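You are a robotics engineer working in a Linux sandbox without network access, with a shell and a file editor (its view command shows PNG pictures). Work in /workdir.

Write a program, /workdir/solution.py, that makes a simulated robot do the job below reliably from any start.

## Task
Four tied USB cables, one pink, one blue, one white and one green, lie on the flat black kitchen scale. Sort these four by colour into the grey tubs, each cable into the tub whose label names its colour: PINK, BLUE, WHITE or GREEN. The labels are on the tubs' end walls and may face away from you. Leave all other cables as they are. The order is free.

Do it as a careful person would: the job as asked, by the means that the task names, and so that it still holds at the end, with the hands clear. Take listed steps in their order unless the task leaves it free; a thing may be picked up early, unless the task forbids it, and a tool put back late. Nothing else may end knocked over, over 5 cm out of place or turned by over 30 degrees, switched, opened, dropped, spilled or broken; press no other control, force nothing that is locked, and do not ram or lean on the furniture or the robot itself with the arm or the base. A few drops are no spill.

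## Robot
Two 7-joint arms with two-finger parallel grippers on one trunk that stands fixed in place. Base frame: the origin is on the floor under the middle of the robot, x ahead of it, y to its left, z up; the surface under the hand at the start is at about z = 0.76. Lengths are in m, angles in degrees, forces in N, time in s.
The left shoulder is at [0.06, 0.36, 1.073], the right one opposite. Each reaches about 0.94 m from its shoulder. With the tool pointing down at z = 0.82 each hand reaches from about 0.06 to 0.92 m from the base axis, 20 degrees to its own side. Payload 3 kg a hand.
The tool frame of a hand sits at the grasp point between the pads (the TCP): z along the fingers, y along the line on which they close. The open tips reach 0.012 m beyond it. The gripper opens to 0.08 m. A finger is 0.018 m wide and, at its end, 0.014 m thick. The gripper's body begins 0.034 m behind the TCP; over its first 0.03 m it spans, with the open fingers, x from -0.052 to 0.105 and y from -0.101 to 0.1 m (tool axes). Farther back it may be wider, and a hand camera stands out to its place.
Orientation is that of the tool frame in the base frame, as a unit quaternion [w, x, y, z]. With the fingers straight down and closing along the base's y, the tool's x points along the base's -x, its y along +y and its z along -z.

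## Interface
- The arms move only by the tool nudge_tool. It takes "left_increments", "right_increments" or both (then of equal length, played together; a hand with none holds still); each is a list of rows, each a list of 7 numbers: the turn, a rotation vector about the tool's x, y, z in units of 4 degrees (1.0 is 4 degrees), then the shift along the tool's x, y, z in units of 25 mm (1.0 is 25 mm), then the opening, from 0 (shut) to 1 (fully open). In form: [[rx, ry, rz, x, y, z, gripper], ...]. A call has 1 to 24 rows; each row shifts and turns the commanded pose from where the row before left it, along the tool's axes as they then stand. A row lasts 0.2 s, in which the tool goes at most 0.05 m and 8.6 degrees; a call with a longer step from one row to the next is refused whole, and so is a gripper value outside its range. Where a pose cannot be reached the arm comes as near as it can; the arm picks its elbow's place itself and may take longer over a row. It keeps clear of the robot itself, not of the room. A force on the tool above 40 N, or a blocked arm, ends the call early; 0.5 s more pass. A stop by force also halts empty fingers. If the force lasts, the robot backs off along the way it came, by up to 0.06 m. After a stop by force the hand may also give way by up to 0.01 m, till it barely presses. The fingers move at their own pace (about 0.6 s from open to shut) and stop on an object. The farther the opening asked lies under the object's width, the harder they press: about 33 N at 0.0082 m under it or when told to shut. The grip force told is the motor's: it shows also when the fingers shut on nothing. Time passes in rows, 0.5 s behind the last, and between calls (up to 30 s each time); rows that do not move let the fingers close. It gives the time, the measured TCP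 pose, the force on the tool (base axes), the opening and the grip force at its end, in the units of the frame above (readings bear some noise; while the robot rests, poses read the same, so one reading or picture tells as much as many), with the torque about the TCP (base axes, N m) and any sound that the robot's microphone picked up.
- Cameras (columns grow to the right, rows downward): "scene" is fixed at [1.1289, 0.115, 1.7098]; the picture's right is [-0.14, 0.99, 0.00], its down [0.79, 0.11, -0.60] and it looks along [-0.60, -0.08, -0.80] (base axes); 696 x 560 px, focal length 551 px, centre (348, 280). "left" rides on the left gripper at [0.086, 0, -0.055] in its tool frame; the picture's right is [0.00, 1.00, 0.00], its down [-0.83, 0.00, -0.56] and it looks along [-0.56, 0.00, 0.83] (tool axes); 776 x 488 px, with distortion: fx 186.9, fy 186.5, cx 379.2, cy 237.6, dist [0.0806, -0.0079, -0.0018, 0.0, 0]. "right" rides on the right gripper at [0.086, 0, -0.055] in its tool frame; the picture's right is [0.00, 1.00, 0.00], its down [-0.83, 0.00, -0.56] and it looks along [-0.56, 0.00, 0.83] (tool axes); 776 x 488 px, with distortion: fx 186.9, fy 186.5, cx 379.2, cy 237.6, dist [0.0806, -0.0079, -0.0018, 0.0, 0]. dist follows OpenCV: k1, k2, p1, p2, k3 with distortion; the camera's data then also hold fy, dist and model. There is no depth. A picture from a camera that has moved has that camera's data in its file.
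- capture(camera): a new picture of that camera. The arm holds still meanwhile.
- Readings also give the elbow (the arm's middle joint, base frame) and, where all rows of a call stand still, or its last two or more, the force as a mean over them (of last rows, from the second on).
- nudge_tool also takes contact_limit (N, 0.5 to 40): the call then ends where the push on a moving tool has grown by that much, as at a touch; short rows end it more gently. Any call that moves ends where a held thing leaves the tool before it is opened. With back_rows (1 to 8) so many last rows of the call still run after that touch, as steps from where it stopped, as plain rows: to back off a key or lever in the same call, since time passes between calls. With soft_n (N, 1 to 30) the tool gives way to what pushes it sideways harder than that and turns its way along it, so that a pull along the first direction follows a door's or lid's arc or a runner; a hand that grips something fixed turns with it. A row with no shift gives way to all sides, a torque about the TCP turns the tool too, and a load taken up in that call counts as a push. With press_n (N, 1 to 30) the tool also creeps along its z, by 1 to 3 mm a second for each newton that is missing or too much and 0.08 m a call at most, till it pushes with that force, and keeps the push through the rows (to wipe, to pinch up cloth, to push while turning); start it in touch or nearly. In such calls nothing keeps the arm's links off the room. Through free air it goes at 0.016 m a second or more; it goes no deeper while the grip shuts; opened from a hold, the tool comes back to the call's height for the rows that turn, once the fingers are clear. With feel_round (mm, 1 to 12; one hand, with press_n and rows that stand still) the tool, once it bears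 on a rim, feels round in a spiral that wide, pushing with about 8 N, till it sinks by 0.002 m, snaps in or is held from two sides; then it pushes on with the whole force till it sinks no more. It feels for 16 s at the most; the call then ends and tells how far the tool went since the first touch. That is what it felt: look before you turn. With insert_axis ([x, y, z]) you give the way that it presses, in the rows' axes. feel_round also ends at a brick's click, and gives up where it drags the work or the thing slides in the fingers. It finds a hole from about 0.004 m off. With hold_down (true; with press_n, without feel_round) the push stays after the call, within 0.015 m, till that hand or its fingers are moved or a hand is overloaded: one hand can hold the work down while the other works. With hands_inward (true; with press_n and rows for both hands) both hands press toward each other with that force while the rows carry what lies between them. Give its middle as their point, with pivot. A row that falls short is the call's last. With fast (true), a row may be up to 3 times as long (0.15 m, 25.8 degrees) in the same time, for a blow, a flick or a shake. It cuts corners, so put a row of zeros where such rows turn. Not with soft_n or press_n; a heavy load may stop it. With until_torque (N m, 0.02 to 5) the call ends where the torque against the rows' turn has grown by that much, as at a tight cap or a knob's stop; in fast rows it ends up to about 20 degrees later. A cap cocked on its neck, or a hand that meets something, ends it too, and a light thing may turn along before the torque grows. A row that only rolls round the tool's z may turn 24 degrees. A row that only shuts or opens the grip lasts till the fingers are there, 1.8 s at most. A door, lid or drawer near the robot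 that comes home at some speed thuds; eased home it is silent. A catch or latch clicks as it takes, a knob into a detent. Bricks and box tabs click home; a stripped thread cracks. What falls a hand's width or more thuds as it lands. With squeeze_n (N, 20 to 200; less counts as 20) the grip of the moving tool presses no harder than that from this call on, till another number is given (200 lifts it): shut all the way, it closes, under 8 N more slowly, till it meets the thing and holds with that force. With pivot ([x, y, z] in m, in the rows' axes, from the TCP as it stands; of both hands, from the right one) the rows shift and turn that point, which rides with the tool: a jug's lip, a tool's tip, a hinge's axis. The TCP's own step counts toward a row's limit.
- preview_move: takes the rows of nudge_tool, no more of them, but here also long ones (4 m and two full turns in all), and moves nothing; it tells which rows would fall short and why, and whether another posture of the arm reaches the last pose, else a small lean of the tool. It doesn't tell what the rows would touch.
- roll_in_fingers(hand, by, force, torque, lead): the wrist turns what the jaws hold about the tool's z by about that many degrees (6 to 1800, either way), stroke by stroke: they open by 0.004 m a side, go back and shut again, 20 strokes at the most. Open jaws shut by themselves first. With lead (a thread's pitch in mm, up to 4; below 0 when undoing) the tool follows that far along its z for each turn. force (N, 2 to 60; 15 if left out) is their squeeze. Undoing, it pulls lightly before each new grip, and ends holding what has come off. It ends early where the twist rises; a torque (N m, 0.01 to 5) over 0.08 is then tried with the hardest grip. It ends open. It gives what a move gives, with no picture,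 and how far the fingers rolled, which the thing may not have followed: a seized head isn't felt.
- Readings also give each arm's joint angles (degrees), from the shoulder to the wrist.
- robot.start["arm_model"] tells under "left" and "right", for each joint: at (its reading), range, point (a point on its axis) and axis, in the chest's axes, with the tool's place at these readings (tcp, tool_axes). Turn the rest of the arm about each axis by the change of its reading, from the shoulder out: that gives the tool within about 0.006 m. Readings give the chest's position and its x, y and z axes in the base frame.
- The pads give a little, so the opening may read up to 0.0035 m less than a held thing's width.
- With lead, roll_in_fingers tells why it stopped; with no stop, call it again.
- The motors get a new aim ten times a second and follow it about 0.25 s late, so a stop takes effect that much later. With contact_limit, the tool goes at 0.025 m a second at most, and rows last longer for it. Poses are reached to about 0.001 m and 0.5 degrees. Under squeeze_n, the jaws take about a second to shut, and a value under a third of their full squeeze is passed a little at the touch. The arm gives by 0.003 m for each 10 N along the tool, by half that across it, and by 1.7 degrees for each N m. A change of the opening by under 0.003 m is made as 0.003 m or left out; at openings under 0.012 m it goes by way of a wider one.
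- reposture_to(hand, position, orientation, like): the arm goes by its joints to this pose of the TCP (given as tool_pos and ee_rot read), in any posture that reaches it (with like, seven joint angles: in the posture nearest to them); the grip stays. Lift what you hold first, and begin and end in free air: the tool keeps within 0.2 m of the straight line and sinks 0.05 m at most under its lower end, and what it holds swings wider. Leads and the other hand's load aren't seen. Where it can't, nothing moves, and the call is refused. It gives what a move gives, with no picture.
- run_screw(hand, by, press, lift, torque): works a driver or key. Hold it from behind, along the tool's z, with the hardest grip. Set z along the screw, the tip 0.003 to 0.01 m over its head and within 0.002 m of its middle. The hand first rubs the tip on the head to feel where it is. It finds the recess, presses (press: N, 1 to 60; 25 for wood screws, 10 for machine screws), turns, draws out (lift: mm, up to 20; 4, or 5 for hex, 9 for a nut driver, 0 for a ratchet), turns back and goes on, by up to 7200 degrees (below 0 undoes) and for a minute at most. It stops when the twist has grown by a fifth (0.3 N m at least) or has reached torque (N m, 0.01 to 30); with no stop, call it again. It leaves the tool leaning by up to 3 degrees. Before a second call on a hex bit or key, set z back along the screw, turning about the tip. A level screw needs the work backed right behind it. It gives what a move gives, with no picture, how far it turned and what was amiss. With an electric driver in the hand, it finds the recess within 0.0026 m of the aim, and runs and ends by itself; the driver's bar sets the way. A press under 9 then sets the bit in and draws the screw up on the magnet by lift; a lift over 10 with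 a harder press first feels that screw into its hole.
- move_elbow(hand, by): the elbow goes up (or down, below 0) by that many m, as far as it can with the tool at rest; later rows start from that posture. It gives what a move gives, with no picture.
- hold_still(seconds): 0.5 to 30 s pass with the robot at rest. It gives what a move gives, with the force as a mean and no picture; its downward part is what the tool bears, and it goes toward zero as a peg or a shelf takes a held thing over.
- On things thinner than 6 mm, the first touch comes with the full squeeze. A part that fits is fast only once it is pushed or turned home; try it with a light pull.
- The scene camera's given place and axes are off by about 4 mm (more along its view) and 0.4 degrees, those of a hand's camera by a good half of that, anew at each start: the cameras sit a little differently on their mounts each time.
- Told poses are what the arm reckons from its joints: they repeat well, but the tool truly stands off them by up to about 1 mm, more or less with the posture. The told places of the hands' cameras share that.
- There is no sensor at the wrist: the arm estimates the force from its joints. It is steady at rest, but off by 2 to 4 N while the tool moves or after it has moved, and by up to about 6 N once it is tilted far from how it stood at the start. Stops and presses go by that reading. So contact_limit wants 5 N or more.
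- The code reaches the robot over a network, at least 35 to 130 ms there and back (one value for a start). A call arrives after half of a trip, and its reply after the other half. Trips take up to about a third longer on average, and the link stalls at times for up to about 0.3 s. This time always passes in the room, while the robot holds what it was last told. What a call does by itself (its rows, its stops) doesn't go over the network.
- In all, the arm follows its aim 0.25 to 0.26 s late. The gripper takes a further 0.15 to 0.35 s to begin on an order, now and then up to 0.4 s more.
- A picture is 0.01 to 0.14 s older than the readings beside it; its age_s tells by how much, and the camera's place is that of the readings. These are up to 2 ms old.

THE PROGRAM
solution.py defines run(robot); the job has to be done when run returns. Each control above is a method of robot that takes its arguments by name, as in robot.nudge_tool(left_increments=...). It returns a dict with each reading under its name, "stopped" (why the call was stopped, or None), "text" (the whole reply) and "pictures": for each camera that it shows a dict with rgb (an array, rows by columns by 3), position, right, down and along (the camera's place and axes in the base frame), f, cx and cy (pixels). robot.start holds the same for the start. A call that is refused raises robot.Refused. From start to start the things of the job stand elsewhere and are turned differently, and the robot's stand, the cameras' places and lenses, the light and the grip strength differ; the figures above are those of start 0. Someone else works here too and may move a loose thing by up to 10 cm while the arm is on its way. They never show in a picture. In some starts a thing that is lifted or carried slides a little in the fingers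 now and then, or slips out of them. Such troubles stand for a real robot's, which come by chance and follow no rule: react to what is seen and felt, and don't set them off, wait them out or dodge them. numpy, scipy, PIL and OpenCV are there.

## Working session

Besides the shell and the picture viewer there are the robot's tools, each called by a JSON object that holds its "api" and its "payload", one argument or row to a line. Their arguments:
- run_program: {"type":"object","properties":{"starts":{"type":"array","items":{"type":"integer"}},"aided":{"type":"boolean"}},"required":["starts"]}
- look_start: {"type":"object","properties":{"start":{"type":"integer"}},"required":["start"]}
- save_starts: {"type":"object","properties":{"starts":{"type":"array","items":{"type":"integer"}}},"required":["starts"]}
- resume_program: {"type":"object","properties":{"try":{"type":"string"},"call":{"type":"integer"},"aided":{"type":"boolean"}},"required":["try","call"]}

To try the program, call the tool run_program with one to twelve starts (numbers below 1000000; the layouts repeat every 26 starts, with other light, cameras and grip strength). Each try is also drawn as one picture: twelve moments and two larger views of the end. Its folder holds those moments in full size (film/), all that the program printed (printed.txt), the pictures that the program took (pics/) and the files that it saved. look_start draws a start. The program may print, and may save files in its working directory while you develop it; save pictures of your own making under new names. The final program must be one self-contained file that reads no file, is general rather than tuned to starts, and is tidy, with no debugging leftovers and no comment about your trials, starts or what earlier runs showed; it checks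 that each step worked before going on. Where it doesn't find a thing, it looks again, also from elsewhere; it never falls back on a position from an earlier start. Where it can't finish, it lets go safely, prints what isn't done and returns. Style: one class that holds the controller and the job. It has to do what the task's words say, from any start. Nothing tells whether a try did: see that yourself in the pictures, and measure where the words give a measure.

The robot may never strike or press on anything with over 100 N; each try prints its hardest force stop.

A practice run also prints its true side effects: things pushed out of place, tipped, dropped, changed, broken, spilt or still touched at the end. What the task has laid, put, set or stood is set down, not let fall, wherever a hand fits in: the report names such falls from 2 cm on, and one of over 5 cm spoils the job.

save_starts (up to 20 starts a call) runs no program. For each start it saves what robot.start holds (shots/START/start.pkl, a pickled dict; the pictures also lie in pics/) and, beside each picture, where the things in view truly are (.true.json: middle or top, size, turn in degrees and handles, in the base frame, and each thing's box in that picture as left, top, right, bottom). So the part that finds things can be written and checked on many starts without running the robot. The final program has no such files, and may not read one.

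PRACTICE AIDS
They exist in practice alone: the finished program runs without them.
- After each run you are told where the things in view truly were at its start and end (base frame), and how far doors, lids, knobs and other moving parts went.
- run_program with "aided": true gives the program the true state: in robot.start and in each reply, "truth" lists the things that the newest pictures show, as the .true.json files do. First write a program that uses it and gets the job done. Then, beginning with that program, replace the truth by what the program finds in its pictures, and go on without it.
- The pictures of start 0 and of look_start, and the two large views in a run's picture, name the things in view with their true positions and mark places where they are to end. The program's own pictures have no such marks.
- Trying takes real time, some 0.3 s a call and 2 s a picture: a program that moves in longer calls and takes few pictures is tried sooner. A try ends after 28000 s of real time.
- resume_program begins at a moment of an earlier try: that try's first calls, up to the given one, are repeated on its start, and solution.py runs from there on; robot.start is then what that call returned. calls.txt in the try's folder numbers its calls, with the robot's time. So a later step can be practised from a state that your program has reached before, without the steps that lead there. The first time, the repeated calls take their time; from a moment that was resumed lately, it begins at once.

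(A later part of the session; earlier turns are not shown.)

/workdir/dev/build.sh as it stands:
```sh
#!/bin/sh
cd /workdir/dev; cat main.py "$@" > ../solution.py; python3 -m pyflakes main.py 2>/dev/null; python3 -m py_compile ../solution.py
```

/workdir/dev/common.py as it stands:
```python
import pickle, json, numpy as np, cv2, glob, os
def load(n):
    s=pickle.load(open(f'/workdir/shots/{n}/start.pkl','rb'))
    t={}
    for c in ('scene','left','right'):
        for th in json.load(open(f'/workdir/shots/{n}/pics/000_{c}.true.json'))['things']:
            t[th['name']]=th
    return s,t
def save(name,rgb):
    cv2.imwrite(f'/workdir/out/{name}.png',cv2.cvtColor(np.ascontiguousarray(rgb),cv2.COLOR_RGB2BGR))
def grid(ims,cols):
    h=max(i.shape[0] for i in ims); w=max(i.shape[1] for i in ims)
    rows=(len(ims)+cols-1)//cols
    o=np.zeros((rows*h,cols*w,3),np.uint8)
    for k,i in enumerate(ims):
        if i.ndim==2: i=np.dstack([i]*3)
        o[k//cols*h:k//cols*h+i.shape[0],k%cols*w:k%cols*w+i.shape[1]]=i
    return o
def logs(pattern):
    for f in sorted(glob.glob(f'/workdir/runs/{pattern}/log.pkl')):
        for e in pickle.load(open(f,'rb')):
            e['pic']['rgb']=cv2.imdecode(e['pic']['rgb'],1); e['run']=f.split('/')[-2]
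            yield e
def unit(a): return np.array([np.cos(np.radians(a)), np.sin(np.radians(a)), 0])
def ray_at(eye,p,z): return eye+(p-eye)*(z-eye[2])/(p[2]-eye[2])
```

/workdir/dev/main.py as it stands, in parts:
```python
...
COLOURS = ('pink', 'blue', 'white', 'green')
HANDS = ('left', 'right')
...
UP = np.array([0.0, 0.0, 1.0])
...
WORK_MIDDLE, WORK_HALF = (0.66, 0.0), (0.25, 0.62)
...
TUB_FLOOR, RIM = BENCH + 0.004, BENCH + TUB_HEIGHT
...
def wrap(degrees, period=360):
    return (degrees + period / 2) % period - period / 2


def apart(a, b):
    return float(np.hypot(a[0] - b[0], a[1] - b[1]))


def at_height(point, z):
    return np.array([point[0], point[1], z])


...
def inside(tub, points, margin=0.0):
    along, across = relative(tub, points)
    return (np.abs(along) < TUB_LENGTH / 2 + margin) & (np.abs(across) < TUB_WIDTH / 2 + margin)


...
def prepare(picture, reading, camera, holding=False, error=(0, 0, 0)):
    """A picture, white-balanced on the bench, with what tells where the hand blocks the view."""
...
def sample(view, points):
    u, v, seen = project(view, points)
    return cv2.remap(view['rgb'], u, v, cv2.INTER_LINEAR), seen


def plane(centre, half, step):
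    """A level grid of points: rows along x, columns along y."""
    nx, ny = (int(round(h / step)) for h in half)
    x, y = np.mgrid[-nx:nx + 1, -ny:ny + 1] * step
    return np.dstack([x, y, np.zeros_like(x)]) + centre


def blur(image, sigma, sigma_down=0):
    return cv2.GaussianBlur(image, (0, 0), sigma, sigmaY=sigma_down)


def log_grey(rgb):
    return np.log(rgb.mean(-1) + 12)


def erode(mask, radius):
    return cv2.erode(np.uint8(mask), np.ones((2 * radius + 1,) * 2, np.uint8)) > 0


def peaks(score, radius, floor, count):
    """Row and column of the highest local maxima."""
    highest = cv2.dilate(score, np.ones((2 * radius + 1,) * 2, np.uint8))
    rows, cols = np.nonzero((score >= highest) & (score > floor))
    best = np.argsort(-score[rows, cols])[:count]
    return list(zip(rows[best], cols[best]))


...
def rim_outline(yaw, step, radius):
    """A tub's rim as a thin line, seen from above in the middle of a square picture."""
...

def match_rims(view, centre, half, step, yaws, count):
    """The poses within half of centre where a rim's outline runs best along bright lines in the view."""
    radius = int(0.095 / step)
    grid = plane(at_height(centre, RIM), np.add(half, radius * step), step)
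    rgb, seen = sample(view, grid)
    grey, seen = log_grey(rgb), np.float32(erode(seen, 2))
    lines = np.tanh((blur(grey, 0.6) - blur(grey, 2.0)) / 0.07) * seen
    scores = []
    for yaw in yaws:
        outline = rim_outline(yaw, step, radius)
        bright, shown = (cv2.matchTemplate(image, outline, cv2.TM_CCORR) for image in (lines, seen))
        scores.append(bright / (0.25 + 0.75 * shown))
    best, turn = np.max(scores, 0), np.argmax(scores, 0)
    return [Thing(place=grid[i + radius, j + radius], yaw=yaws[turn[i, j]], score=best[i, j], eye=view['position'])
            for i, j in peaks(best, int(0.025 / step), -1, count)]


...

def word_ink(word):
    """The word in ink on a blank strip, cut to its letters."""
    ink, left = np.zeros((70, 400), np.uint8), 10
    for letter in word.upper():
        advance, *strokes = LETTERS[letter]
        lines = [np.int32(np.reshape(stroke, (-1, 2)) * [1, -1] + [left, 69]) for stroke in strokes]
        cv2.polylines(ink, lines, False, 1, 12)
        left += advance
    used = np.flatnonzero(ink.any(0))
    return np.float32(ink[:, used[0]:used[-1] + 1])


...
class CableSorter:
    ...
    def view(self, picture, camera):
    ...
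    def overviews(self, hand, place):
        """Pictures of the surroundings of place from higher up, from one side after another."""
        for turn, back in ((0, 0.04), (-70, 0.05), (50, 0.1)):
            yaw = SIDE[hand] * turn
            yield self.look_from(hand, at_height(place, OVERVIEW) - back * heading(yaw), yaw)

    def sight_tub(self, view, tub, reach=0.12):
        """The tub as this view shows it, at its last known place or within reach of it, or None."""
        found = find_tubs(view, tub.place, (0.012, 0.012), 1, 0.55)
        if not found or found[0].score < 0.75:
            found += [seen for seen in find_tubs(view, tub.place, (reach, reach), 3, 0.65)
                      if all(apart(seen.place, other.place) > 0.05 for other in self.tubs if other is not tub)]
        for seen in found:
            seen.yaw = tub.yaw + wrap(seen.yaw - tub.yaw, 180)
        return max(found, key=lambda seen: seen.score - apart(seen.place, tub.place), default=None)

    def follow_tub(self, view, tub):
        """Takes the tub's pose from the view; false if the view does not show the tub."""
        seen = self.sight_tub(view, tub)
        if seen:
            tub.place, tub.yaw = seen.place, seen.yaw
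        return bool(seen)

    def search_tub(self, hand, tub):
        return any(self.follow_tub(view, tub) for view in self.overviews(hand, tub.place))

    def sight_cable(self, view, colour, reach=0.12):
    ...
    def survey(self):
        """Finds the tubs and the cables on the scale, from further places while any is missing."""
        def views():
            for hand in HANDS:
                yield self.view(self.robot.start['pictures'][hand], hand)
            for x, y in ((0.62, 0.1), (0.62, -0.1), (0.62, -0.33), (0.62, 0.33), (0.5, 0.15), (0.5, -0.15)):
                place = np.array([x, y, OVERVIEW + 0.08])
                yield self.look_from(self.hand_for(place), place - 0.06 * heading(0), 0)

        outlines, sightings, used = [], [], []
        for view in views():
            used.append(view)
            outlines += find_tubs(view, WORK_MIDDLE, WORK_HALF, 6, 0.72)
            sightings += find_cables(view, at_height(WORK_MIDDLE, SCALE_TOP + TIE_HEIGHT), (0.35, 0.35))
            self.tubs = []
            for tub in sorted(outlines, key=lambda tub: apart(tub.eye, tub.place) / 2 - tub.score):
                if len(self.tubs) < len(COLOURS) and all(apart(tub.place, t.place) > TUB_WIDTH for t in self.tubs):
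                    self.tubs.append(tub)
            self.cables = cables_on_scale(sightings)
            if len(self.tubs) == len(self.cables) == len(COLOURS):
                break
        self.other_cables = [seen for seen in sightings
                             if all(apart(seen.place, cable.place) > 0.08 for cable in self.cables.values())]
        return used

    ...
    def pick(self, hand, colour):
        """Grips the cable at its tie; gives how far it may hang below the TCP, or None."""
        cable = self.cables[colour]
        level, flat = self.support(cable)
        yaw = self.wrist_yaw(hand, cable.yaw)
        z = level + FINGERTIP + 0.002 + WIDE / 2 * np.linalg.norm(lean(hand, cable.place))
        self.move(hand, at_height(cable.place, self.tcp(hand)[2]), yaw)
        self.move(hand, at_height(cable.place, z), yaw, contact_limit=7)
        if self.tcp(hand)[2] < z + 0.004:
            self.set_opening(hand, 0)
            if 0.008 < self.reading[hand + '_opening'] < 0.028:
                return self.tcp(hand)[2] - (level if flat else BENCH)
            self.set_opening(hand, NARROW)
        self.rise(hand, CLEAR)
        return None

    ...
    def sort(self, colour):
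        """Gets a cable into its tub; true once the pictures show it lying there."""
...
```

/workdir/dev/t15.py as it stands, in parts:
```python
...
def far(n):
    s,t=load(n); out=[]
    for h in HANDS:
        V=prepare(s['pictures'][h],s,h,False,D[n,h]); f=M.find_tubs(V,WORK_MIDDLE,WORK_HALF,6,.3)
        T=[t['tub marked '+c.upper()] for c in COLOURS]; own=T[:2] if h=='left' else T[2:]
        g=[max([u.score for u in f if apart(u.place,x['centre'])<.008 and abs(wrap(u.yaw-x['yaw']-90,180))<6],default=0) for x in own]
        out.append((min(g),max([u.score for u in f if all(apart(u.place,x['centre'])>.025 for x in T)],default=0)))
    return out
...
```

```bash
cd /workdir/dev; cat > t20.py <<'E'
from common import *; import main as M; from main import *; import sys,time
from multiprocessing import Pool
D=pickle.load(open('D.pkl','rb'))
def fill(V,u):
    g=plane(u.place,(.09,.09),.004); rgb,seen=sample(V,g); m=seen&inside(u,g,-.005); gr=log_grey(rgb[m])
    return np.percentile(gr,35)-V['bench'] if m.any() else 0
def far(n):
    s,t=load(n); out=[]
    for h in HANDS:
        V=prepare(s['pictures'][h],s,h,False,D.get((n,h),0*UP)); T=[t['tub marked '+c.upper()] for c in COLOURS]
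        R=match_rims(V,WORK_MIDDLE,WORK_HALF,.002,np.arange(0.,180,3),14)
        for r in R:
            u=match_rims(V,r.place,(.014,.014),.002,r.yaw+np.arange(-3.,4),1)[0]; d=min(apart(u.place,x['centre']) for x in T)
            out.append((n,h=='left',d,u.score,fill(V,u),*(u.place[:2]-t['kitchen scale']['centre'][:2]),apart(u.eye,u.place)))
    return out
def close(k):
    name,V,x,tubs=S[k]; V=dict(V,rgb=np.float32(V['rgb'])); return fill(V,Thing(place=at_height(x['centre'],RIM),yaw=x['yaw']+90))
S=pickle.load(open('tubset.pkl','rb'))
if __name__=='__main__':
    cv2.setNumThreads(1); np.set_printoptions(precision=2,suppress=True)
    with Pool(2) as p: F=np.array(sum(p.map(far,range(26)),[]))
    B=F[F[:,2]>.02]; G=F[F[:,2]<.02]
    print(B[np.argsort(-B[:,3])[:6]]); B2=B[B[:,4]>.25]; print(B2[np.argsort(-B2[:,3])[:6]]); print('true fill',np.sort(G[:,4])[:8]); print(G[G[:,7]<.3][np.argsort(G[G[:,7]<.3][:,3])[:5]])
    print('close fill',np.sort([close(k) for k in range(len(S))])[:10])
E
python3 t20.py
```

```text
[[13.    0.    0.25  0.64  0.93 -0.23 -0.17  0.05]
 [ 5.    0.    0.2   0.63  0.74 -0.18 -0.22  0.11]
 [ 5.    0.    0.26  0.63  0.99 -0.18 -0.43  0.22]
 [ 5.    0.    0.24  0.63  0.94 -0.18 -0.37  0.17]
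 [14.    1.    0.2   0.63  0.84 -0.19  0.14  0.13]
 [24.    0.    0.19  0.62  0.7  -0.19 -0.23  0.1 ]]
[[13.    0.    0.25  0.64  0.93 -0.23 -0.17  0.05]
 [ 5.    0.    0.2   0.63  0.74 -0.18 -0.22  0.11]
 [ 5.    0.    0.26  0.63  0.99 -0.18 -0.43  0.22]
 [ 5.    0.    0.24  0.63  0.94 -0.18 -0.37  0.17]
 [14.    1.    0.2   0.63  0.84 -0.19  0.14  0.13]
 [24.    0.    0.19  0.62  0.7  -0.19 -0.23  0.1 ]]
true fill [0.6  0.61 0.61 0.62 0.64 0.65 0.66 0.67]
[[ 7.    1.    0.    0.76  0.89  0.05  0.18  0.28]
 [13.    1.    0.    0.76  0.83  0.    0.4   0.27]
 [ 8.    0.    0.    0.76  0.78  0.03 -0.34  0.28]
 [16.    1.    0.    0.77  0.79  0.01  0.38  0.26]
 [20.    0.    0.    0.78  0.88  0.03 -0.36  0.28]]
close fill [0.03 0.1  0.1  0.14 0.17 0.18 0.19 0.19 0.2  0.2 ]
```

```bash
cd /workdir/dev; python3 - <<'E'
s=open('main.py').read()
a=s.index("def match_rims("); b=s.index("def word_ink(")
s=s[:a]+'''def match_rims(view, centre, half, step, yaws, count, leeway):
    """The poses within half of centre where a rim's outline runs best along bright lines in the view.

    Leeway (0 to 1) tells how far it is forgiven that a part of the outline is out of view.
    """
    radius = int(0.095 / step)
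    grid = plane(at_height(centre, RIM), np.add(half, radius * step), step)
    rgb, seen = sample(view, grid)
    grey, seen = log_grey(rgb), np.float32(erode(seen, 2))
    lines = np.tanh((blur(grey, 0.6) - blur(grey, 2.0)) / 0.07) * seen
    scores = []
    for yaw in yaws:
        outline = rim_outline(yaw, step, radius)
        bright, shown = (cv2.matchTemplate(image, outline, cv2.TM_CCORR) for image in (lines, seen))
        scores.append(bright / (1 - leeway * (1 - shown)))
    best, turn = np.max(scores, 0), np.argmax(scores, 0)
    return [Thing(place=grid[i + radius, j + radius], yaw=yaws[turn[i, j]], score=best[i, j], eye=view['position'])
            for i, j in peaks(best, int(0.025 / step), -1, count)]


def find_tubs(view, centre, half, count, floor, leeway=0.75):
    """Up to count tubs around centre whose rims score above floor; a tub's yaw is its long axis."""
    tubs = []
    for rough in match_rims(view, centre, half, 0.002, np.arange(0.0, 180, 3), count, leeway):
        step = np.clip(np.linalg.norm(rough.place - rough.eye) / view['f'], 0.001, 0.0022)
        tubs += match_rims(view, rough.place, (0.014, 0.014), step, rough.yaw + np.arange(-3.0, 4), 1, leeway)
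    return [tub for tub in tubs if tub.score > floor]


'''+s[b:]
open('main.py','w').write(s)
E
sed -i 's/f=M.find_tubs(V,WORK_MIDDLE,WORK_HALF,6,.3)/f=M.find_tubs(V,WORK_MIDDLE,WORK_HALF,8,.3,0)/' t15.py; python3 t15.py all
```

```text
close true [0.57 0.66 0.68 0.73 0.85] false [0.66 0.67 0.69 0.71] lost 0 / 146 err [1.  2.2 3.2]
far true [0.5  0.66 0.71 0.75] false [0.55 0.56 0.57 0.58] 42
005_start6 108 locate z0.83 WHITE 0.57 0.51 2
004_start14  label z0.85 GREEN 0.63 0.49 2
005_start21 172 overtub z0.85 WHITE 0.85 0.69 3
005_start21 48 overtub z0.85 BLUE 0.88 0.71 1
005_start21 70 overtub z0.85 GREEN 0.84 0.66 2
005_start21 182 locate z0.84 WHITE 0.68 0.51 2
005_start6 131 locate z0.84 WHITE 0.67 0.49 2
005_start6 35 overtub z0.85 BLUE 0.83 0.65 1
004_start2  overtub z0.85 GREEN 0.76 0.58 2
004_start8  overtub z0.85 WHITE 0.84 0.66 1
overtub z0.85 46 true [0.76 0.76 0.8  0.8 ] false [0.69 0.69 0.7  0.71]
placed z0.87 32 true [0.76 0.77 0.78 0.8 ] false [0.55 0.55 0.56 0.56]
label z0.85 32 true [0.63 0.64 0.7  0.71] false [0.48 0.48 0.49 0.55]
locate z0.89 14 true [0.87 0.88 0.88 0.88] false [0.51 0.6  0.6  0.68]
locate z0.84 17 true [0.57 0.66 0.66 0.66] false [0.52 0.52 0.54 0.59]
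overtub z0.96 4 true [0.87 0.89 0.9  0.91] false [0.4  0.44 0.48 0.59]
overtub z0.97 1 true [0.87] false [0.48]
```

```bash
cd /workdir/dev; python3 - <<'E'
s=open('main.py').read()
a=s.index("    def sight_tub("); b=s.index("    def search_tub(")
s=s[:a]+'''    def follow_tub(self, view, tub):
        """Takes the tub's pose from the view, also if it has been moved; false if the view does not show it."""
        found = [seen for seen in find_tubs(view, tub.place, (0.12, 0.12), 4, 0.72)
                 if all(apart(seen.place, other.place) > 0.07 for other in self.tubs if other is not tub)]
        if found:
            seen = max(found, key=lambda seen: seen.score - apart(seen.place, tub.place))
            tub.place, tub.yaw = seen.place, tub.yaw + wrap(seen.yaw - tub.yaw, 180)
        return bool(found)

'''+s[b:]
s=s.replace("find_tubs(view, WORK_MIDDLE, WORK_HALF, 6, 0.72)","find_tubs(view, WORK_MIDDLE, WORK_HALF, 8, 0.65, leeway=0)")
s=s.replace("((0, 0.04), (-70, 0.05), (50, 0.1))","((0, 0.06), (-70, 0.06), (50, 0.1))")
open('main.py','w').write(s)
E
./build.sh harness.py
```

```text
(no output)
```

{"api": "run_program", "payload": {
  "starts": [9,10,11,12,13,15,16,17],
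  "aided": true
}}

```text
start 9: the program ran to its end; ended at 143 s after 106 calls; force stops 0; side effects: none; picture: runs/006_start9/film.png
truly, at the start (base frame, m): pink tied USB cable middle [0.545, 0.051, 0.786], turned -90.0 degrees; tub marked PINK middle [0.674, 0.437, 0.782], turned -164.0 degrees; blue tied USB cable middle [0.6, 0.05, 0.785], turned -90.0 degrees; tub marked BLUE middle [0.661, 0.237, 0.782], turned -176.0 degrees; white tied USB cable middle [0.656, 0.051, 0.785], turned -90.0 degrees; tub marked WHITE middle [0.65, -0.13, 0.782], turned -90.0 degrees; green tied USB cable middle [0.711, 0.051, 0.785], turned -90.0 degrees; tub marked GREEN middle [0.644, -0.302, 0.782], turned -136.0 degrees; kitchen scale tare button middle [0.544, -0.005, 0.779], slid to -0.0 (shut 0.0, open 0.002); kitchen scale middle [0.63, 0.05, 0.769], turned -90.0 degrees; green small USB plug middle [0.787, 0.016, 0.764], turned -122.0 degrees; glass dipping dish middle [0.85, -0.085, 0.77], turned -90.0 degrees; copper wool tip cleaner middle [0.82, 0.243, 0.776], turned -90.0 degrees
truly, at the end (base frame, m): pink tied USB cable middle [0.67, 0.439, 0.771], turned -74.0 degrees; tub marked PINK middle [0.674, 0.437, 0.782], turned -164.0 degrees; blue tied USB cable middle [0.653, 0.238, 0.771], turned -86.0 degrees; tub marked BLUE middle [0.661, 0.237, 0.782], turned -176.0 degrees; white tied USB cable middle [0.652, -0.13, 0.771], turned 178.0 degrees; tub marked WHITE middle [0.65, -0.13, 0.782], turned -90.0 degrees; green tied USB cable middle [0.643, -0.303, 0.771], turned -44.0 degrees; tub marked GREEN middle [0.644, -0.302, 0.782], turned -136.0 degrees
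truly, parts that move: kitchen scale tare button slides from 0 (shut) to 2 (open) mm: -0 at the start, -0 to -0 on the way, -0 at the end; holder jaw slides from 0 (shut) to 30 (open) mm: -0 at the start, -0 to -0 on the way, -0 at the end; soldering station switch turns from -12 (shut) to 12 (open) degrees: -12 at the start, -12 to -12 on the way, -12 at the end; soldering heat dial turns from 0 (shut) to 270 (open) degrees: 0 at the start, 0 to 0 on the way, 0 at the end
Done: each of the four cables lies in its tub.

calls 106 pics 32 t 142.7

start 10: the program ran to its end; ended at 132 s after 106 calls; force stops 0; side effects: none; picture: runs/006_start10/film.png
truly, at the start (base frame, m): pink tied USB cable middle [0.545, 0.001, 0.786], turned -90.0 degrees; tub marked PINK middle [0.621, 0.361, 0.782], turned -136.0 degrees; blue tied USB cable middle [0.6, 0.0, 0.785], turned -90.0 degrees; tub marked BLUE middle [0.65, 0.18, 0.782], turned -90.0 degrees; white tied USB cable middle [0.656, 0.001, 0.785], turned -90.0 degrees; tub marked WHITE middle [0.65, -0.18, 0.782], turned -90.0 degrees; green tied USB cable middle [0.711, 0.0, 0.785], turned -90.0 degrees; tub marked GREEN middle [0.645, -0.367, 0.782], turned -163.0 degrees; kitchen scale tare button middle [0.544, -0.055, 0.779], slid to -0.0 (shut 0.0, open 0.002); kitchen scale middle [0.63, 0.0, 0.769], turned -90.0 degrees; copper wool tip cleaner middle [0.82, 0.193, 0.776], turned -90.0 degrees; holder jaw middle [0.854, 0.267, 0.776], slid to -0.0 (shut 0.0, open 0.03); circuit board holder middle [0.855, 0.267, 0.769], turned -112.0 degrees; lamp shade middle [1.025, 0.288, 0.984], turned to -0.0 degrees (shut -25.0, open 35.0); rosin dish middle [0.862, 0.323, 0.763],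 turned -90.0 degrees
truly, at the end (base frame, m): pink tied USB cable middle [0.618, 0.361, 0.771], turned -47.0 degrees; tub marked PINK middle [0.621, 0.361, 0.782], turned -136.0 degrees; blue tied USB cable middle [0.652, 0.181, 0.771], turned -180.0 degrees; tub marked BLUE middle [0.65, 0.18, 0.782], turned -90.0 degrees; white tied USB cable middle [0.652, -0.182, 0.771], turned -4.0 degrees; tub marked WHITE middle [0.65, -0.18, 0.782], turned -90.0 degrees; green tied USB cable middle [0.643, -0.369, 0.771], turned -71.0 degrees; tub marked GREEN middle [0.645, -0.367, 0.782], turned -163.0 degrees
truly, parts that move: kitchen scale tare button slides from 0 (shut) to 2 (open) mm: -0 at the start, -0 to -0 on the way, -0 at the end; holder jaw slides from 0 (shut) to 30 (open) mm: -0 at the start, -0 to -0 on the way, -0 at the end; lamp shade turns from -25 (shut) to 35 (open) degrees: -0 at the start, -0 to -0 on the way, -0 at the end
Done: each of the four cables lies in its tub.

calls 106 pics 33 t 131.6

start 11: the program ran to its end; ended at 135 s after 104 calls; force stops 0; side effects: none; picture: runs/006_start11/film.png
truly, at the start (base frame, m): pink tied USB cable middle [0.545, 0.001, 0.786], turned -90.0 degrees; tub marked PINK middle [0.66, 0.432, 0.782], turned -15.0 degrees; blue tied USB cable middle [0.6, 0.0, 0.785], turned -90.0 degrees; tub marked BLUE middle [0.663, 0.237, 0.782], turned 7.0 degrees; white tied USB cable middle [0.656, 0.001, 0.785], turned -90.0 degrees; tub marked WHITE middle [0.65, -0.18, 0.782], turned -90.0 degrees; green tied USB cable middle [0.711, 0.0, 0.785], turned -90.0 degrees; tub marked GREEN middle [0.64, -0.361, 0.782], turned -176.0 degrees; kitchen scale tare button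 middle [0.544, -0.055, 0.779], slid to -0.0 (shut 0.0, open 0.002); kitchen scale middle [0.63, 0.0, 0.769], turned -90.0 degrees; glass dipping dish middle [0.85, -0.135, 0.77], turned -90.0 degrees; green small USB plug middle [0.787, -0.034, 0.764], turned -122.0 degrees; soldering iron cord middle [0.895, -0.269, 0.768]; loose orange rubber ring middle [0.857, -0.076, 0.761]
truly, at the end (base frame, m): pink tied USB cable middle [0.657, 0.434, 0.771], turned -105.0 degrees; tub marked PINK middle [0.66, 0.432, 0.782], turned -15.0 degrees; blue tied USB cable middle [0.661, 0.238, 0.771], turned -82.0 degrees; tub marked BLUE middle [0.663, 0.237, 0.782], turned 7.0 degrees; white tied USB cable middle [0.651, -0.179, 0.771], turned 178.0 degrees; tub marked WHITE middle [0.65, -0.18, 0.782], turned -90.0 degrees; green tied USB cable middle [0.639, -0.362, 0.771], turned -84.0 degrees; tub marked GREEN middle [0.64, -0.361, 0.782], turned -176.0 degrees
truly, parts that move: kitchen scale tare button slides from 0 (shut) to 2 (open) mm: -0 at the start, -0 to -0 on the way, -0 at the end; holder jaw slides from 0 (shut) to 30 (open) mm: -0 at the start, -0 to -0 on the way, -0 at the end
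Done: each of the four cables lies in its tub.

calls 104 pics 32 t 135.1

start 12: the program ran to its end; ended at 140 s after 106 calls; force stops 0; side effects: none; picture: runs/006_start12/film.png
truly, at the start (base frame, m): pink tied USB cable middle [0.495, -0.049, 0.786], turned -90.0 degrees; tub marked PINK middle [0.601, 0.338, 0.782], turned 52.0 degrees; blue tied USB cable middle [0.55, -0.05, 0.785], turned -90.0 degrees; tub marked BLUE middle [0.6, 0.13, 0.782], turned -90.0 degrees; white tied USB cable middle [0.606, -0.049, 0.785], turned -90.0 degrees; tub marked WHITE middle [0.6, -0.23, 0.782], turned -90.0 degrees; green tied USB cable middle [0.67, -0.072, 0.785], turned 83.0 degrees; tub marked GREEN middle [0.589, -0.397, 0.782], turned -111.0 degrees; kitchen scale tare button middle [0.494, -0.105, 0.779], slid to -0.0 (shut 0.0, open 0.002); kitchen scale middle [0.58, -0.05, 0.769], turned -90.0 degrees; copper wool tip cleaner middle [0.77, 0.143, 0.776], turned -90.0 degrees; glass dipping dish middle [0.8, -0.185, 0.77], turned -90.0 degrees; green small USB plug middle [0.737, -0.084, 0.764], turned -122.0 degrees; holder jaw middle [0.804, 0.217, 0.776], slid to -0.0 (shut 0.0, open 0.03); circuit board holder middle [0.805, 0.217, 0.769], turned -112.0 degrees; green wide USB plug middle [0.741, -0.005, 0.763], turned 114.0 degrees
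truly, at the end (base frame, m): pink tied USB cable middle [0.597, 0.335, 0.771], turned -39.0 degrees; tub marked PINK middle [0.601, 0.337, 0.782], turned 52.0 degrees; blue tied USB cable middle [0.598, 0.127, 0.771], turned 0.0 degrees; tub marked BLUE middle [0.6, 0.13, 0.782], turned -90.0 degrees; white tied USB cable middle [0.6, -0.23, 0.771], turned -3.0 degrees; tub marked WHITE middle [0.6, -0.23, 0.782], turned -90.0 degrees; green tied USB cable middle [0.591, -0.396, 0.771], turned 161.0 degrees; tub marked GREEN middle [0.589, -0.397, 0.782], turned -111.0 degrees; kitchen scale tare button middle [0.494, -0.105, 0.779], slid to -0.0 (shut 0.0, open 0.002); rosin dish middle [0.811, 0.273, 0.763], turned -90.0 degrees
truly, parts that move: kitchen scale tare button slides from 0 (shut) to 2 (open) mm: -0 at the start, -0 to -0 on the way, -0 at the end; holder jaw slides from 0 (shut) to 30 (open) mm: -0 at the start, -0 to -0 on the way, -0 at the end
Done: each of the four cables lies in its tub.
#31 t=44 ('overtub', 'blue') !! tub tub marked BLUE False 0.002 0.0
#36 t=53 ('overtub', 'blue') !! over True 3 0.0185 (array([-0.0003, -0.0021,  0.0073]), 1)
calls 106 pics 33 t 139.5

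start 13: the program ran to its end; ended at 149 s after 108 calls; force stops 0; side effects: none; picture: runs/006_start13/film.png
truly, at the start (base frame, m): pink tied USB cable middle [0.595, 0.001, 0.786], turned -90.0 degrees; tub marked PINK middle [0.684, 0.397, 0.782], turned 38.0 degrees; blue tied USB cable middle [0.65, 0.0, 0.785], turned -90.0 degrees; tub marked BLUE middle [0.7, 0.18, 0.782], turned -90.0 degrees; white tied USB cable middle [0.706, 0.001, 0.785], turned -90.0 degrees; tub marked WHITE middle [0.7, -0.18, 0.782], turned -90.0 degrees; green tied USB cable middle [0.761, 0.0, 0.785], turned -90.0 degrees; tub marked GREEN middle [0.67, -0.335, 0.782], turned -121.0 degrees; kitchen scale tare button middle [0.594, -0.055, 0.779], slid to -0.0 (shut 0.0, open 0.002); kitchen scale middle [0.68, 0.0, 0.769], turned -90.0 degrees; copper wool tip cleaner middle [0.87, 0.193, 0.776], turned -90.0 degrees; green wide USB plug middle [0.841, 0.045, 0.763], turned 114.0 degrees; green small USB plug middle [0.837, -0.034, 0.764], turned -122.0 degrees; holder jaw middle [0.904, 0.267, 0.776], slid to -0.0 (shut 0.0, open 0.03); circuit board holder middle [0.905, 0.267, 0.769], turned -112.0 degrees
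truly, at the end (base frame, m): pink tied USB cable middle [0.682, 0.396, 0.771], turned -53.0 degrees; tub marked PINK middle [0.684, 0.397, 0.782], turned 38.0 degrees; blue tied USB cable middle [0.702, 0.182, 0.771], turned 180.0 degrees; tub marked BLUE middle [0.7, 0.18, 0.782], turned -90.0 degrees; white tied USB cable middle [0.698, -0.184, 0.771], turned -1.0 degrees; tub marked WHITE middle [0.7, -0.18, 0.782], turned -90.0 degrees; green tied USB cable middle [0.668, -0.336, 0.771], turned -28.0 degrees; tub marked GREEN middle [0.67, -0.335, 0.782], turned -121.0 degrees
truly, parts that move: kitchen scale tare button slides from 0 (shut) to 2 (open) mm: -0 at the start, -0 to -0 on the way, -0 at the end; holder jaw slides from 0 (shut) to 30 (open) mm: -0 at the start, -0 to -0 on the way, -0 at the end
Done: each of the four cables lies in its tub.

calls 108 pics 32 t 148.9

start 15: the program ran to its end; ended at 150 s after 113 calls; force stops 0; side effects: none; picture: runs/006_start15/film.png
truly, at the start (base frame, m): pink tied USB cable middle [0.495, 0.001, 0.786], turned -90.0 degrees; tub marked PINK middle [0.574, 0.413, 0.782], turned 150.0 degrees; blue tied USB cable middle [0.55, 0.0, 0.785], turned -90.0 degrees; tub marked BLUE middle [0.574, 0.193, 0.782], turned 176.0 degrees; white tied USB cable middle [0.606, 0.001, 0.785], turned -90.0 degrees; tub marked WHITE middle [0.574, -0.187, 0.782], turned -112.0 degrees; green tied USB cable middle [0.661, 0.001, 0.785], turned -90.0 degrees; tub marked GREEN middle [0.567, -0.354, 0.782], turned 69.0 degrees; kitchen scale tare button middle [0.494, -0.055, 0.779], slid to -0.0 (shut 0.0, open 0.002); lamp shade middle [0.975, 0.289, 0.984], turned to -0.0 degrees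 (shut -25.0, open 35.0); holder jaw middle [0.804, 0.268, 0.776], slid to -0.0 (shut 0.0, open 0.03); kitchen scale middle [0.58, 0.0, 0.769], turned -90.0 degrees; copper wool tip cleaner middle [0.77, 0.193, 0.776], turned -90.0 degrees; circuit board holder middle [0.805, 0.267, 0.769], turned -112.0 degrees; rosin dish middle [0.811, 0.323, 0.763], turned -90.0 degrees; glass dipping dish middle [0.8, -0.135, 0.77], turned -90.0 degrees
truly, at the end (base frame, m): pink tied USB cable middle [0.572, 0.416, 0.771], turned -120.0 degrees; tub marked PINK middle [0.574, 0.413, 0.782], turned 150.0 degrees; blue tied USB cable middle [0.571, 0.193, 0.771], turned -94.0 degrees; tub marked BLUE middle [0.574, 0.193, 0.782], turned 176.0 degrees; white tied USB cable middle [0.633, -0.176, 0.771], turned -26.0 degrees; tub marked WHITE middle [0.633, -0.175, 0.782], turned -112.0 degrees; green tied USB cable middle [0.566, -0.355, 0.771], turned -19.0 degrees; tub marked GREEN middle [0.567, -0.354, 0.782], turned 69.0 degrees; rosin dish middle [0.811, 0.323, 0.763], turned -90.0 degrees; holder jaw middle [0.804, 0.268, 0.776], slid to -0.0 (shut 0.0, open 0.03); circuit board holder middle [0.805, 0.267, 0.769], turned -112.0 degrees; copper wool tip cleaner middle [0.77, 0.193, 0.776], turned -90.0 degrees
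truly, parts that move: kitchen scale tare button slides from 0 (shut) to 2 (open) mm: -0 at the start, -0 to -0 on the way, -0 at the end; lamp shade turns from -25 (shut) to 35 (open) degrees: -0 at the start, -0 to -0 on the way, -0 at the end; holder jaw slides from 0 (shut) to 30 (open) mm: -0 at the start, -0 to -0 on the way, -0 at the end; straight tweezers leaf turns from 0 (shut) to 3 (open) degrees: -0 at the start, -0 to -0 on the way, -0 at the end
Done: each of the four cables lies in its tub.
#3 t=12 ('label', '') !! moved tub marked WHITE [0.574, -0.187, 0.782] -112.0 [0.633, -0.175, 0.782] -112.0
calls 113 pics 36 t 150.4

start 16: the program ran to its end; ended at 134 s after 104 calls; force stops 0; side effects: none; picture: runs/006_start16/film.png
truly, at the start (base frame, m): pink tied USB cable middle [0.495, 0.001, 0.786], turned -90.0 degrees; tub marked PINK middle [0.588, 0.383, 0.782], turned -100.0 degrees; blue tied USB cable middle [0.55, 0.0, 0.785], turned -90.0 degrees; tub marked BLUE middle [0.6, 0.18, 0.782], turned -90.0 degrees; white tied USB cable middle [0.606, 0.001, 0.785], turned -90.0 degrees; tub marked WHITE middle [0.595, -0.199, 0.782], turned 103.0 degrees; green tied USB cable middle [0.661, 0.001, 0.785], turned -90.0 degrees; tub marked GREEN middle [0.611, -0.36, 0.782], turned 111.0 degrees; kitchen scale tare button middle [0.494, -0.055, 0.779], slid to -0.0 (shut 0.0, open 0.002); kitchen scale middle [0.58, 0.0, 0.769], turned -90.0 degrees; copper wool tip cleaner middle [0.77, 0.193, 0.776], turned -90.0 degrees; glass dipping dish middle [0.8, -0.135, 0.77], turned -90.0 degrees; green small USB plug middle [0.737, -0.034, 0.764], turned -122.0 degrees; green wide USB plug middle [0.741, 0.045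, 0.763], turned 114.0 degrees; holder jaw middle [0.804, 0.268, 0.776], slid to -0.0 (shut 0.0, open 0.03); soldering iron cord middle [0.845, -0.269, 0.768]
truly, at the end (base frame, m): pink tied USB cable middle [0.588, 0.381, 0.771], turned -10.0 degrees; tub marked PINK middle [0.588, 0.382, 0.782], turned -100.0 degrees; blue tied USB cable middle [0.599, 0.178, 0.771], turned 0.0 degrees; tub marked BLUE middle [0.6, 0.18, 0.782], turned -90.0 degrees; white tied USB cable middle [0.596, -0.196, 0.771], turned -168.0 degrees; tub marked WHITE middle [0.595, -0.199, 0.782], turned 103.0 degrees; green tied USB cable middle [0.61, -0.355, 0.771], turned -157.0 degrees; tub marked GREEN middle [0.611, -0.36, 0.782], turned 110.0 degrees; rosin dish middle [0.811, 0.323, 0.763], turned -90.0 degrees; holder jaw middle [0.804, 0.268, 0.776], slid to -0.0 (shut 0.0, open 0.03); circuit board holder middle [0.805, 0.267, 0.769], turned -112.0 degrees; copper wool tip cleaner middle [0.77, 0.193, 0.776], turned -90.0 degrees
truly, parts that move: kitchen scale tare button slides from 0 (shut) to 2 (open) mm: -0 at the start, -0 to -0 on the way, -0 at the end; holder jaw slides from 0 (shut) to 30 (open) mm: -0 at the start, -0 to -0 on the way, -0 at the end
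Done: each of the four cables lies in its tub.

calls 104 pics 32 t 133.9

start 17: the program ran to its end; ended at 132 s after 103 calls; force stops 0; side effects: none; picture: runs/006_start17/film.png
truly, at the start (base frame, m): pink tied USB cable middle [0.545, 0.001, 0.786], turned -90.0 degrees; tub marked PINK middle [0.621, 0.397, 0.782], turned -76.0 degrees; blue tied USB cable middle [0.6, 0.0, 0.785], turned -90.0 degrees; tub marked BLUE middle [0.633, 0.161, 0.782], turned 88.0 degrees; white tied USB cable middle [0.656, 0.001, 0.785], turned -90.0 degrees; tub marked WHITE middle [0.658, -0.194, 0.782], turned -89.0 degrees; green tied USB cable middle [0.711, 0.0, 0.785], turned -90.0 degrees; tub marked GREEN middle [0.621, -0.371, 0.782], turned 142.0 degrees; kitchen scale tare button middle [0.544, -0.055, 0.779], slid to -0.0 (shut 0.0, open 0.002); kitchen scale middle [0.63, 0.0, 0.769], turned -90.0 degrees; glass dipping dish middle [0.85, -0.135, 0.77], turned -90.0 degrees; copper wool tip cleaner middle [0.82, 0.193, 0.776], turned -90.0 degrees; soldering iron cord middle [0.895, -0.269, 0.768]
truly, at the end (base frame, m): pink tied USB cable middle [0.624, 0.4, 0.771], turned -167.0 degrees; tub marked PINK middle [0.621, 0.397, 0.782], turned -76.0 degrees; blue tied USB cable middle [0.631, 0.158, 0.771], turned -1.0 degrees; tub marked BLUE middle [0.633, 0.161, 0.782], turned 88.0 degrees; white tied USB cable middle [0.656, -0.193, 0.771], turned 177.0 degrees; tub marked WHITE middle [0.658, -0.194, 0.782], turned -89.0 degrees; green tied USB cable middle [0.618, -0.372, 0.771], turned -126.0 degrees; tub marked GREEN middle [0.621, -0.371, 0.782], turned 142.0 degrees
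truly, parts that move: kitchen scale tare button slides from 0 (shut) to 2 (open) mm: -0 at the start, -0 to -0 on the way, -0 at the end; holder jaw slides from 0 (shut) to 30 (open) mm: -0 at the start, -0 to -0 on the way, -0 at the end
Done: each of the four cables lies in its tub.

calls 103 pics 32 t 131.7
```

View /workdir/runs/006_start15/film.png

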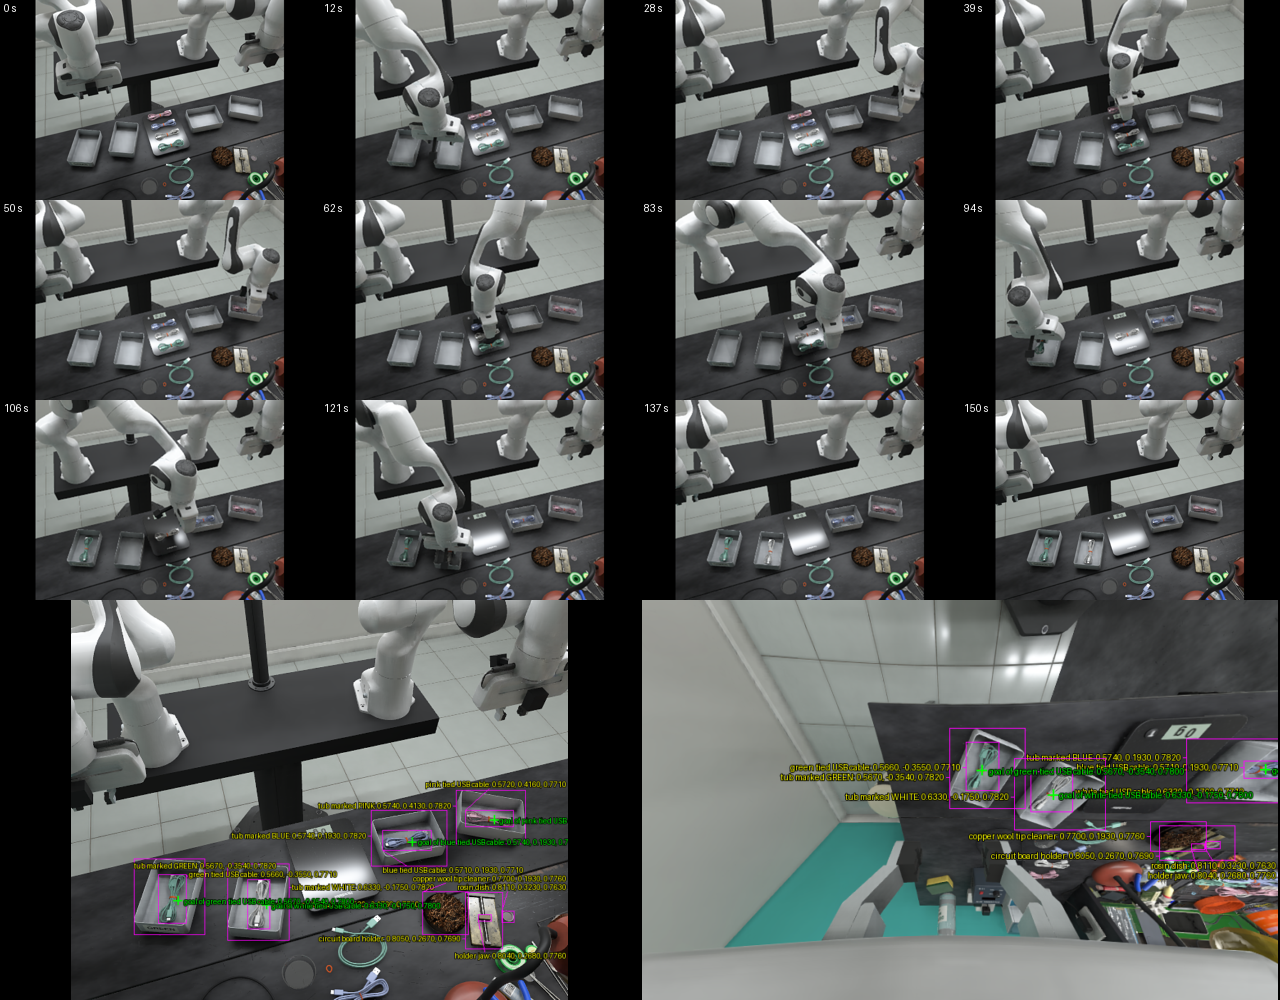

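```bash
cd /workdir/runs; head -50 006_start15/trace.txt | cut -c1-230; echo; grep -h "\.\. over" 006*/trace.txt | awk '{$1="";$2="";print}' | cut -c1-120
```

```text
#0 t=0 ('label', '') .. survey 2 [(array([0.574, 0.412, 0.805]), np.float64(61.0), np.float32(0.94)), (array([ 0.574, -0.188,  0.805]), np.float64(158.0), np.float32(0.93)), (array([0.574, 0.194, 0.805]), np.float64(86.0), np.floa
#1 t=7 ('label', '') .. move left [0.5  0.42 1.05] 0 calls 1 err [1.1 0.1 0.1]
#2 t=12 ('label', '') .. move right [ 0.619  -0.2062  0.85  ] 158.0 calls 1 err [0.0316 0.3684 0.    ]
#3 t=12 ('label', '') !! moved tub marked WHITE [0.574, -0.187, 0.782] -112.0 [0.633, -0.175, 0.782] -112.0
#3 t=12 ('label', '') .. tub tub marked WHITE True 0.001 1.0
#4 t=13 ('label', '') .. move right [ 0.6766 -0.194   0.85  ] 157.0 calls 1 err [-0.0445 -0.7495  0.9   ]
#5 t=13 ('label', '') .. tub tub marked WHITE True 0.0014 0.0
#6 t=19 ('label', '') .. move right [ 0.587  -0.1558  0.85  ] -22.0 calls 1 err [ 0.0684 -0.1684  0.3   ]
#7 t=19 ('label', '') .. tub tub marked WHITE True 0.0014 0.0
#8 t=21 ('label', '') .. move right [ 0.5871 -0.156   0.89  ] None calls 1 err [-0.2  0.2 -0.5]
#9 t=23 ('label', '') .. move right [ 0.5  -0.42  1.05] 0 calls 1 err [-0.5 -0.2 -0.8]
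#10 t=28 ('label', '') .. move left [0.5975 0.4544 0.85  ] -119.0 calls 1 err [-1.2133  0.4809 -0.2   ]
#11 t=28 ('label', '') .. tub tub marked PINK True 0.001 0.0
#11 t=28 ('label', '') .. labels {'blue': (np.float32(0.81), array([0.574, 0.194, 0.805])), 'green': (np.float32(0.81), array([ 0.568, -0.354,  0.805])), 'white': (np.float32(0.85), array([ 0.632, -0.176,  0.805])), 'pink': (np.fl
#12 t=32 ('locate', 'pink') .. move left [ 0.5006 -0.0502  0.89  ] -89.6557 calls 1 err [-1.5034  0.2854  0.6   ]
#14 t=33 ('locate', 'pink') .. move left [ 4.998e-01 -7.000e-04  8.350e-01] -90.0593 calls 1 err [ 0.1843 -0.0612 -0.3   ]
#15 t=33 ('locate', 'pink') .. locate True 2 [ 4.996e-01 -2.000e-04  7.924e-01] -90 ([0.495, 0.001, 0.786], -90.0, 1)
#16 t=34 ('pick', 'pink') .. move left [ 4.996e-01 -2.000e-04  8.347e-01] -90.0593 calls 1 err [ 0.265  -0.4093  0.2   ]
#17 t=37 ('pick', 'pink') .. move left [ 4.996e-01 -2.000e-04  7.920e-01] -90.0593 calls 1 err [-0.635   0.3907 -0.1   ]
#18 t=38 ('pick', 'pink') .. pick 0.0139 0.0187
#19 t=39 ('pick', 'pink') .. move left [ 4.996e-01 -2.000e-04  8.489e-01] None calls 1 err [-0.035   0.0907 -0.4   ]
#20 t=42 ('overtub', 'pink') .. move left [0.574  0.414  0.8489] -120.0 calls 1 err [ 0.2  0.3 -0. ]
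#21 t=42 ('overtub', 'pink') .. tub tub marked PINK True 0.001 -1.0
#22 t=43 ('overtub', 'pink') .. move left [0.574  0.414  0.8489] -119.0 calls 1 err [-0.2 -0.8 -0.3]
#23 t=43 ('overtub', 'pink') .. tub tub marked PINK True 0.001 0.0
#24 t=44 ('overtub', 'pink') .. move left [0.574  0.414  0.8489] -120.0 calls 1 err [ 0.1  0.1 -0.5]
#24 t=44 ('overtub', 'pink') .. over True 2 0.0182 (array([-0.0003, -0.0023,  0.0144]), 1)
#25 t=44 ('overtub', 'pink') .. stop stopped in row 2 (left hand): the force on the tool changed by as much as was asked; the commanded pose now lies on the row's line, as far along as the tool got [0.5743, 0.4139, 0.7844] 0.0182
#25 t=48 ('overtub', 'pink') .. move left [0.5741 0.4141 0.774 ] None calls 1 err [ 0.2 -0.2 10.4]
#27 t=50 ('overtub', 'pink') .. move left [0.5743 0.4139 0.835 ] None calls 1 err [-0.5  0.2 -0.2]
#28 t=51 ('locate', 'pink') .. move left [0.5493 0.3707 0.89  ] -119.7429 calls 1 err [0.5054 0.413  0.1   ]
#30 t=52 ('locate', 'pink') .. move left [0.5748 0.4136 0.835 ] -120.8856 calls 1 err [-0.4153  0.1416  0.8   ]
#31 t=52 ('locate', 'pink') .. locate True 2 [0.5748 0.4137 0.7765] -121 ([0.572, 0.416, 0.771], -120.0, 0)
#31 t=52 ('locate', 'pink') .. tub tub marked PINK True 0.0 -1.0
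#32 t=56 ('locate', 'blue') .. move left [ 0.5526 -0.0502  0.89  ] -90.7105 calls 1 err [ 1.2505 -0.7441  0.1   ]
#34 t=57 ('locate', 'blue') .. move left [ 5.539e-01 -4.000e-04  8.350e-01] -90.5207 calls 1 err [-0.2417 -0.1835 -0.4   ]
#35 t=57 ('locate', 'blue') .. locate True 2 [ 5.539e-01 -3.000e-04  7.906e-01] -91 ([0.55, 0.0, 0.785], -90.0, 0)
#36 t=58 ('pick', 'blue') .. move left [ 5.539e-01 -3.000e-04  8.346e-01] -90.5207 calls 1 err [0.6236 0.8872 0.2   ]
#37 t=61 ('pick', 'blue') .. move left [ 5.539e-01 -3.000e-04  7.920e-01] -90.5207 calls 1 err [-0.1764 -0.5128  0.4   ]
#38 t=62 ('pick', 'blue') .. pick 0.0144 0.0185
#39 t=63 ('pick', 'blue') .. move left [ 5.539e-01 -3.000e-04  8.494e-01] None calls 1 err [-0.5764  0.6872 -0.7   ]
#40 t=64 ('overtub', 'blue') .. move left [0.574  0.194  0.8494] -94.0 calls 1 err [-0.2 -0.7  0.8]
#41 t=64 ('overtub', 'blue') .. tub tub marked BLUE True 0.001 0.0
#42 t=65 ('overtub', 'blue') .. move left [0.574  0.194  0.8494] -94.0 calls 1 err [ 0.2  0.1 -0.4]
#43 t=65 ('overtub', 'blue') .. tub tub marked BLUE True 0.0 0.0
#44 t=66 ('overtub', 'blue') .. move left [0.574  0.193  0.8494] -94.0 calls 1 err [-0.3 -0.1 -0.5]
#44 t=66 ('overtub', 'blue') .. over True 2 0.0185 (array([ 0.0018, -0.0028,  0.0079]), 0)
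#45 t=66 ('overtub', 'blue') .. stop stopped in row 2 (left hand): the force on the tool changed by as much as was asked; the commanded pose now lies on the row's line, as far along as the tool got [0.5741, 0.1923, 0.7783] 0.0185
#45 t=70 ('overtub', 'blue') .. move left [0.5737 0.1929 0.774 ] None calls 1 err [ 0.4 -0.6  4.3]
#47 t=72 ('overtub', 'blue') .. move left [0.5741 0.1923 0.835 ] None calls 1 err [-0.3  0.9 -0.9]

  ('overtub', 'pink') .. over True 2 0.0191 (array([-0. , -0.0048, 0.0052]), 2)
  ('overtub', 'blue') .. over True 2 0.0182 (array([ 0.0006, -0.0037, 0.007 ]), 0)
  ('overtub', 'green') .. over True 2 0.0191 (array([-0.0006, 0.0008, 0.011 ]), 1)
  ('overtub', 'white') .. over True 2 0.0172 (array([ 0.0003, -0.0003, 0.0135]), 1)
  ('overtub', 'pink') .. over True 2 0.019 (array([ 0.0009, -0.0024, 0.0042]), 2)
  ('overtub', 'blue') .. over True 2 0.0182 (array([ 0.0004, -0.0017, 0.0089]), 1)
  ('overtub', 'green') .. over True 2 0.0192 (array([-0.0013, 0.0003, 0.0081]), 0)
  ('overtub', 'white') .. over True 2 0.018 (array([-0.0011, 0.003 , 0.0093]), 0)
  ('overtub', 'pink') .. over True 2 0.0189 (array([ 0.0008, -0.0018, 0.0055]), 2)
  ('overtub', 'green') .. over True 2 0.0191 (array([ 0.0003, -0.0024, 0.0066]), 0)
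  ('overtub', 'white') .. over True 2 0.0176 (array([0.0002, 0.0004, 0.0083]), 0)
  ('overtub', 'pink') .. over True 2 0.0186 (array([ 0.0008, -0.0026, 0.0063]), 2)
  ('overtub', 'blue') .. over True 2 0.018 (array([-0.0005, -0.0031, 0.0079]), 0)
  ('overtub', 'green') .. over True 2 0.0189 (array([0.0003, 0.0019, 0.0075]), 0)
  ('overtub', 'white') .. over True 2 0.0183 (array([-0.0013, 0.0016, 0.0072]), 0)
  ('overtub', 'pink') .. over True 2 0.0182 (array([-0.0003, -0.0023, 0.0144]), 1)
  ('overtub', 'blue') .. over True 2 0.0185 (array([ 0.0018, -0.0028, 0.0079]), 0)
  ('overtub', 'green') .. over True 2 0.0192 (array([0.0011, 0.0007, 0.0106]), 0)
  ('overtub', 'white') .. over True 2 0.0177 (array([-0.0007, 0.0014, 0.0068]), 1)
  ('overtub', 'pink') .. over True 2 0.0191 (array([-0.0001, -0.003 , 0.006 ]), 2)
  ('overtub', 'blue') .. over True 2 0.0185 (array([ 0.0027, -0.0024, 0.0082]), 0)
  ('overtub', 'green') .. over True 2 0.0193 (array([-0.0007, 0.0014, 0.0065]), 1)
  ('overtub', 'white') .. over True 2 0.0187 (array([-0.0015, 0.0013, 0.0077]), 0)
  ('overtub', 'pink') .. over True 2 0.0188 (array([-0. , -0.0027, 0.0044]), 1)
  ('overtub', 'blue') .. over True 2 0.0188 (array([ 0.0029, -0.0017, 0.0072]), 0)
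  ('overtub', 'green') .. over True 2 0.0192 (array([-0.0011, 0.0025, 0.0071]), 1)
  ('overtub', 'white') .. over True 2 0.018 (array([-0.0022, 0.0018, 0.009 ]), 0)
  ('overtub', 'pink') .. over True 2 0.0189 (array([-0.0006, -0.0018, 0.0055]), 2)
  ('overtub', 'blue') .. over True 2 0.0182 (array([ 0.0002, -0.0014, 0.0119]), 1)
  ('overtub', 'green') .. over True 2 0.0191 (array([-0.0013, 0.0022, 0.0106]), 1)
  ('overtub', 'white') .. over True 2 0.0184 (array([-0.0015, 0.0018, 0.0082]), 0)
```

```bash
cd /workdir/dev; sed -i 's/z = level + FINGERTIP + 0.002 + WIDE/z = level + FINGERTIP + 0.0015 + WIDE/' main.py; ./build.sh harness.py
```

```text
(no output)
```

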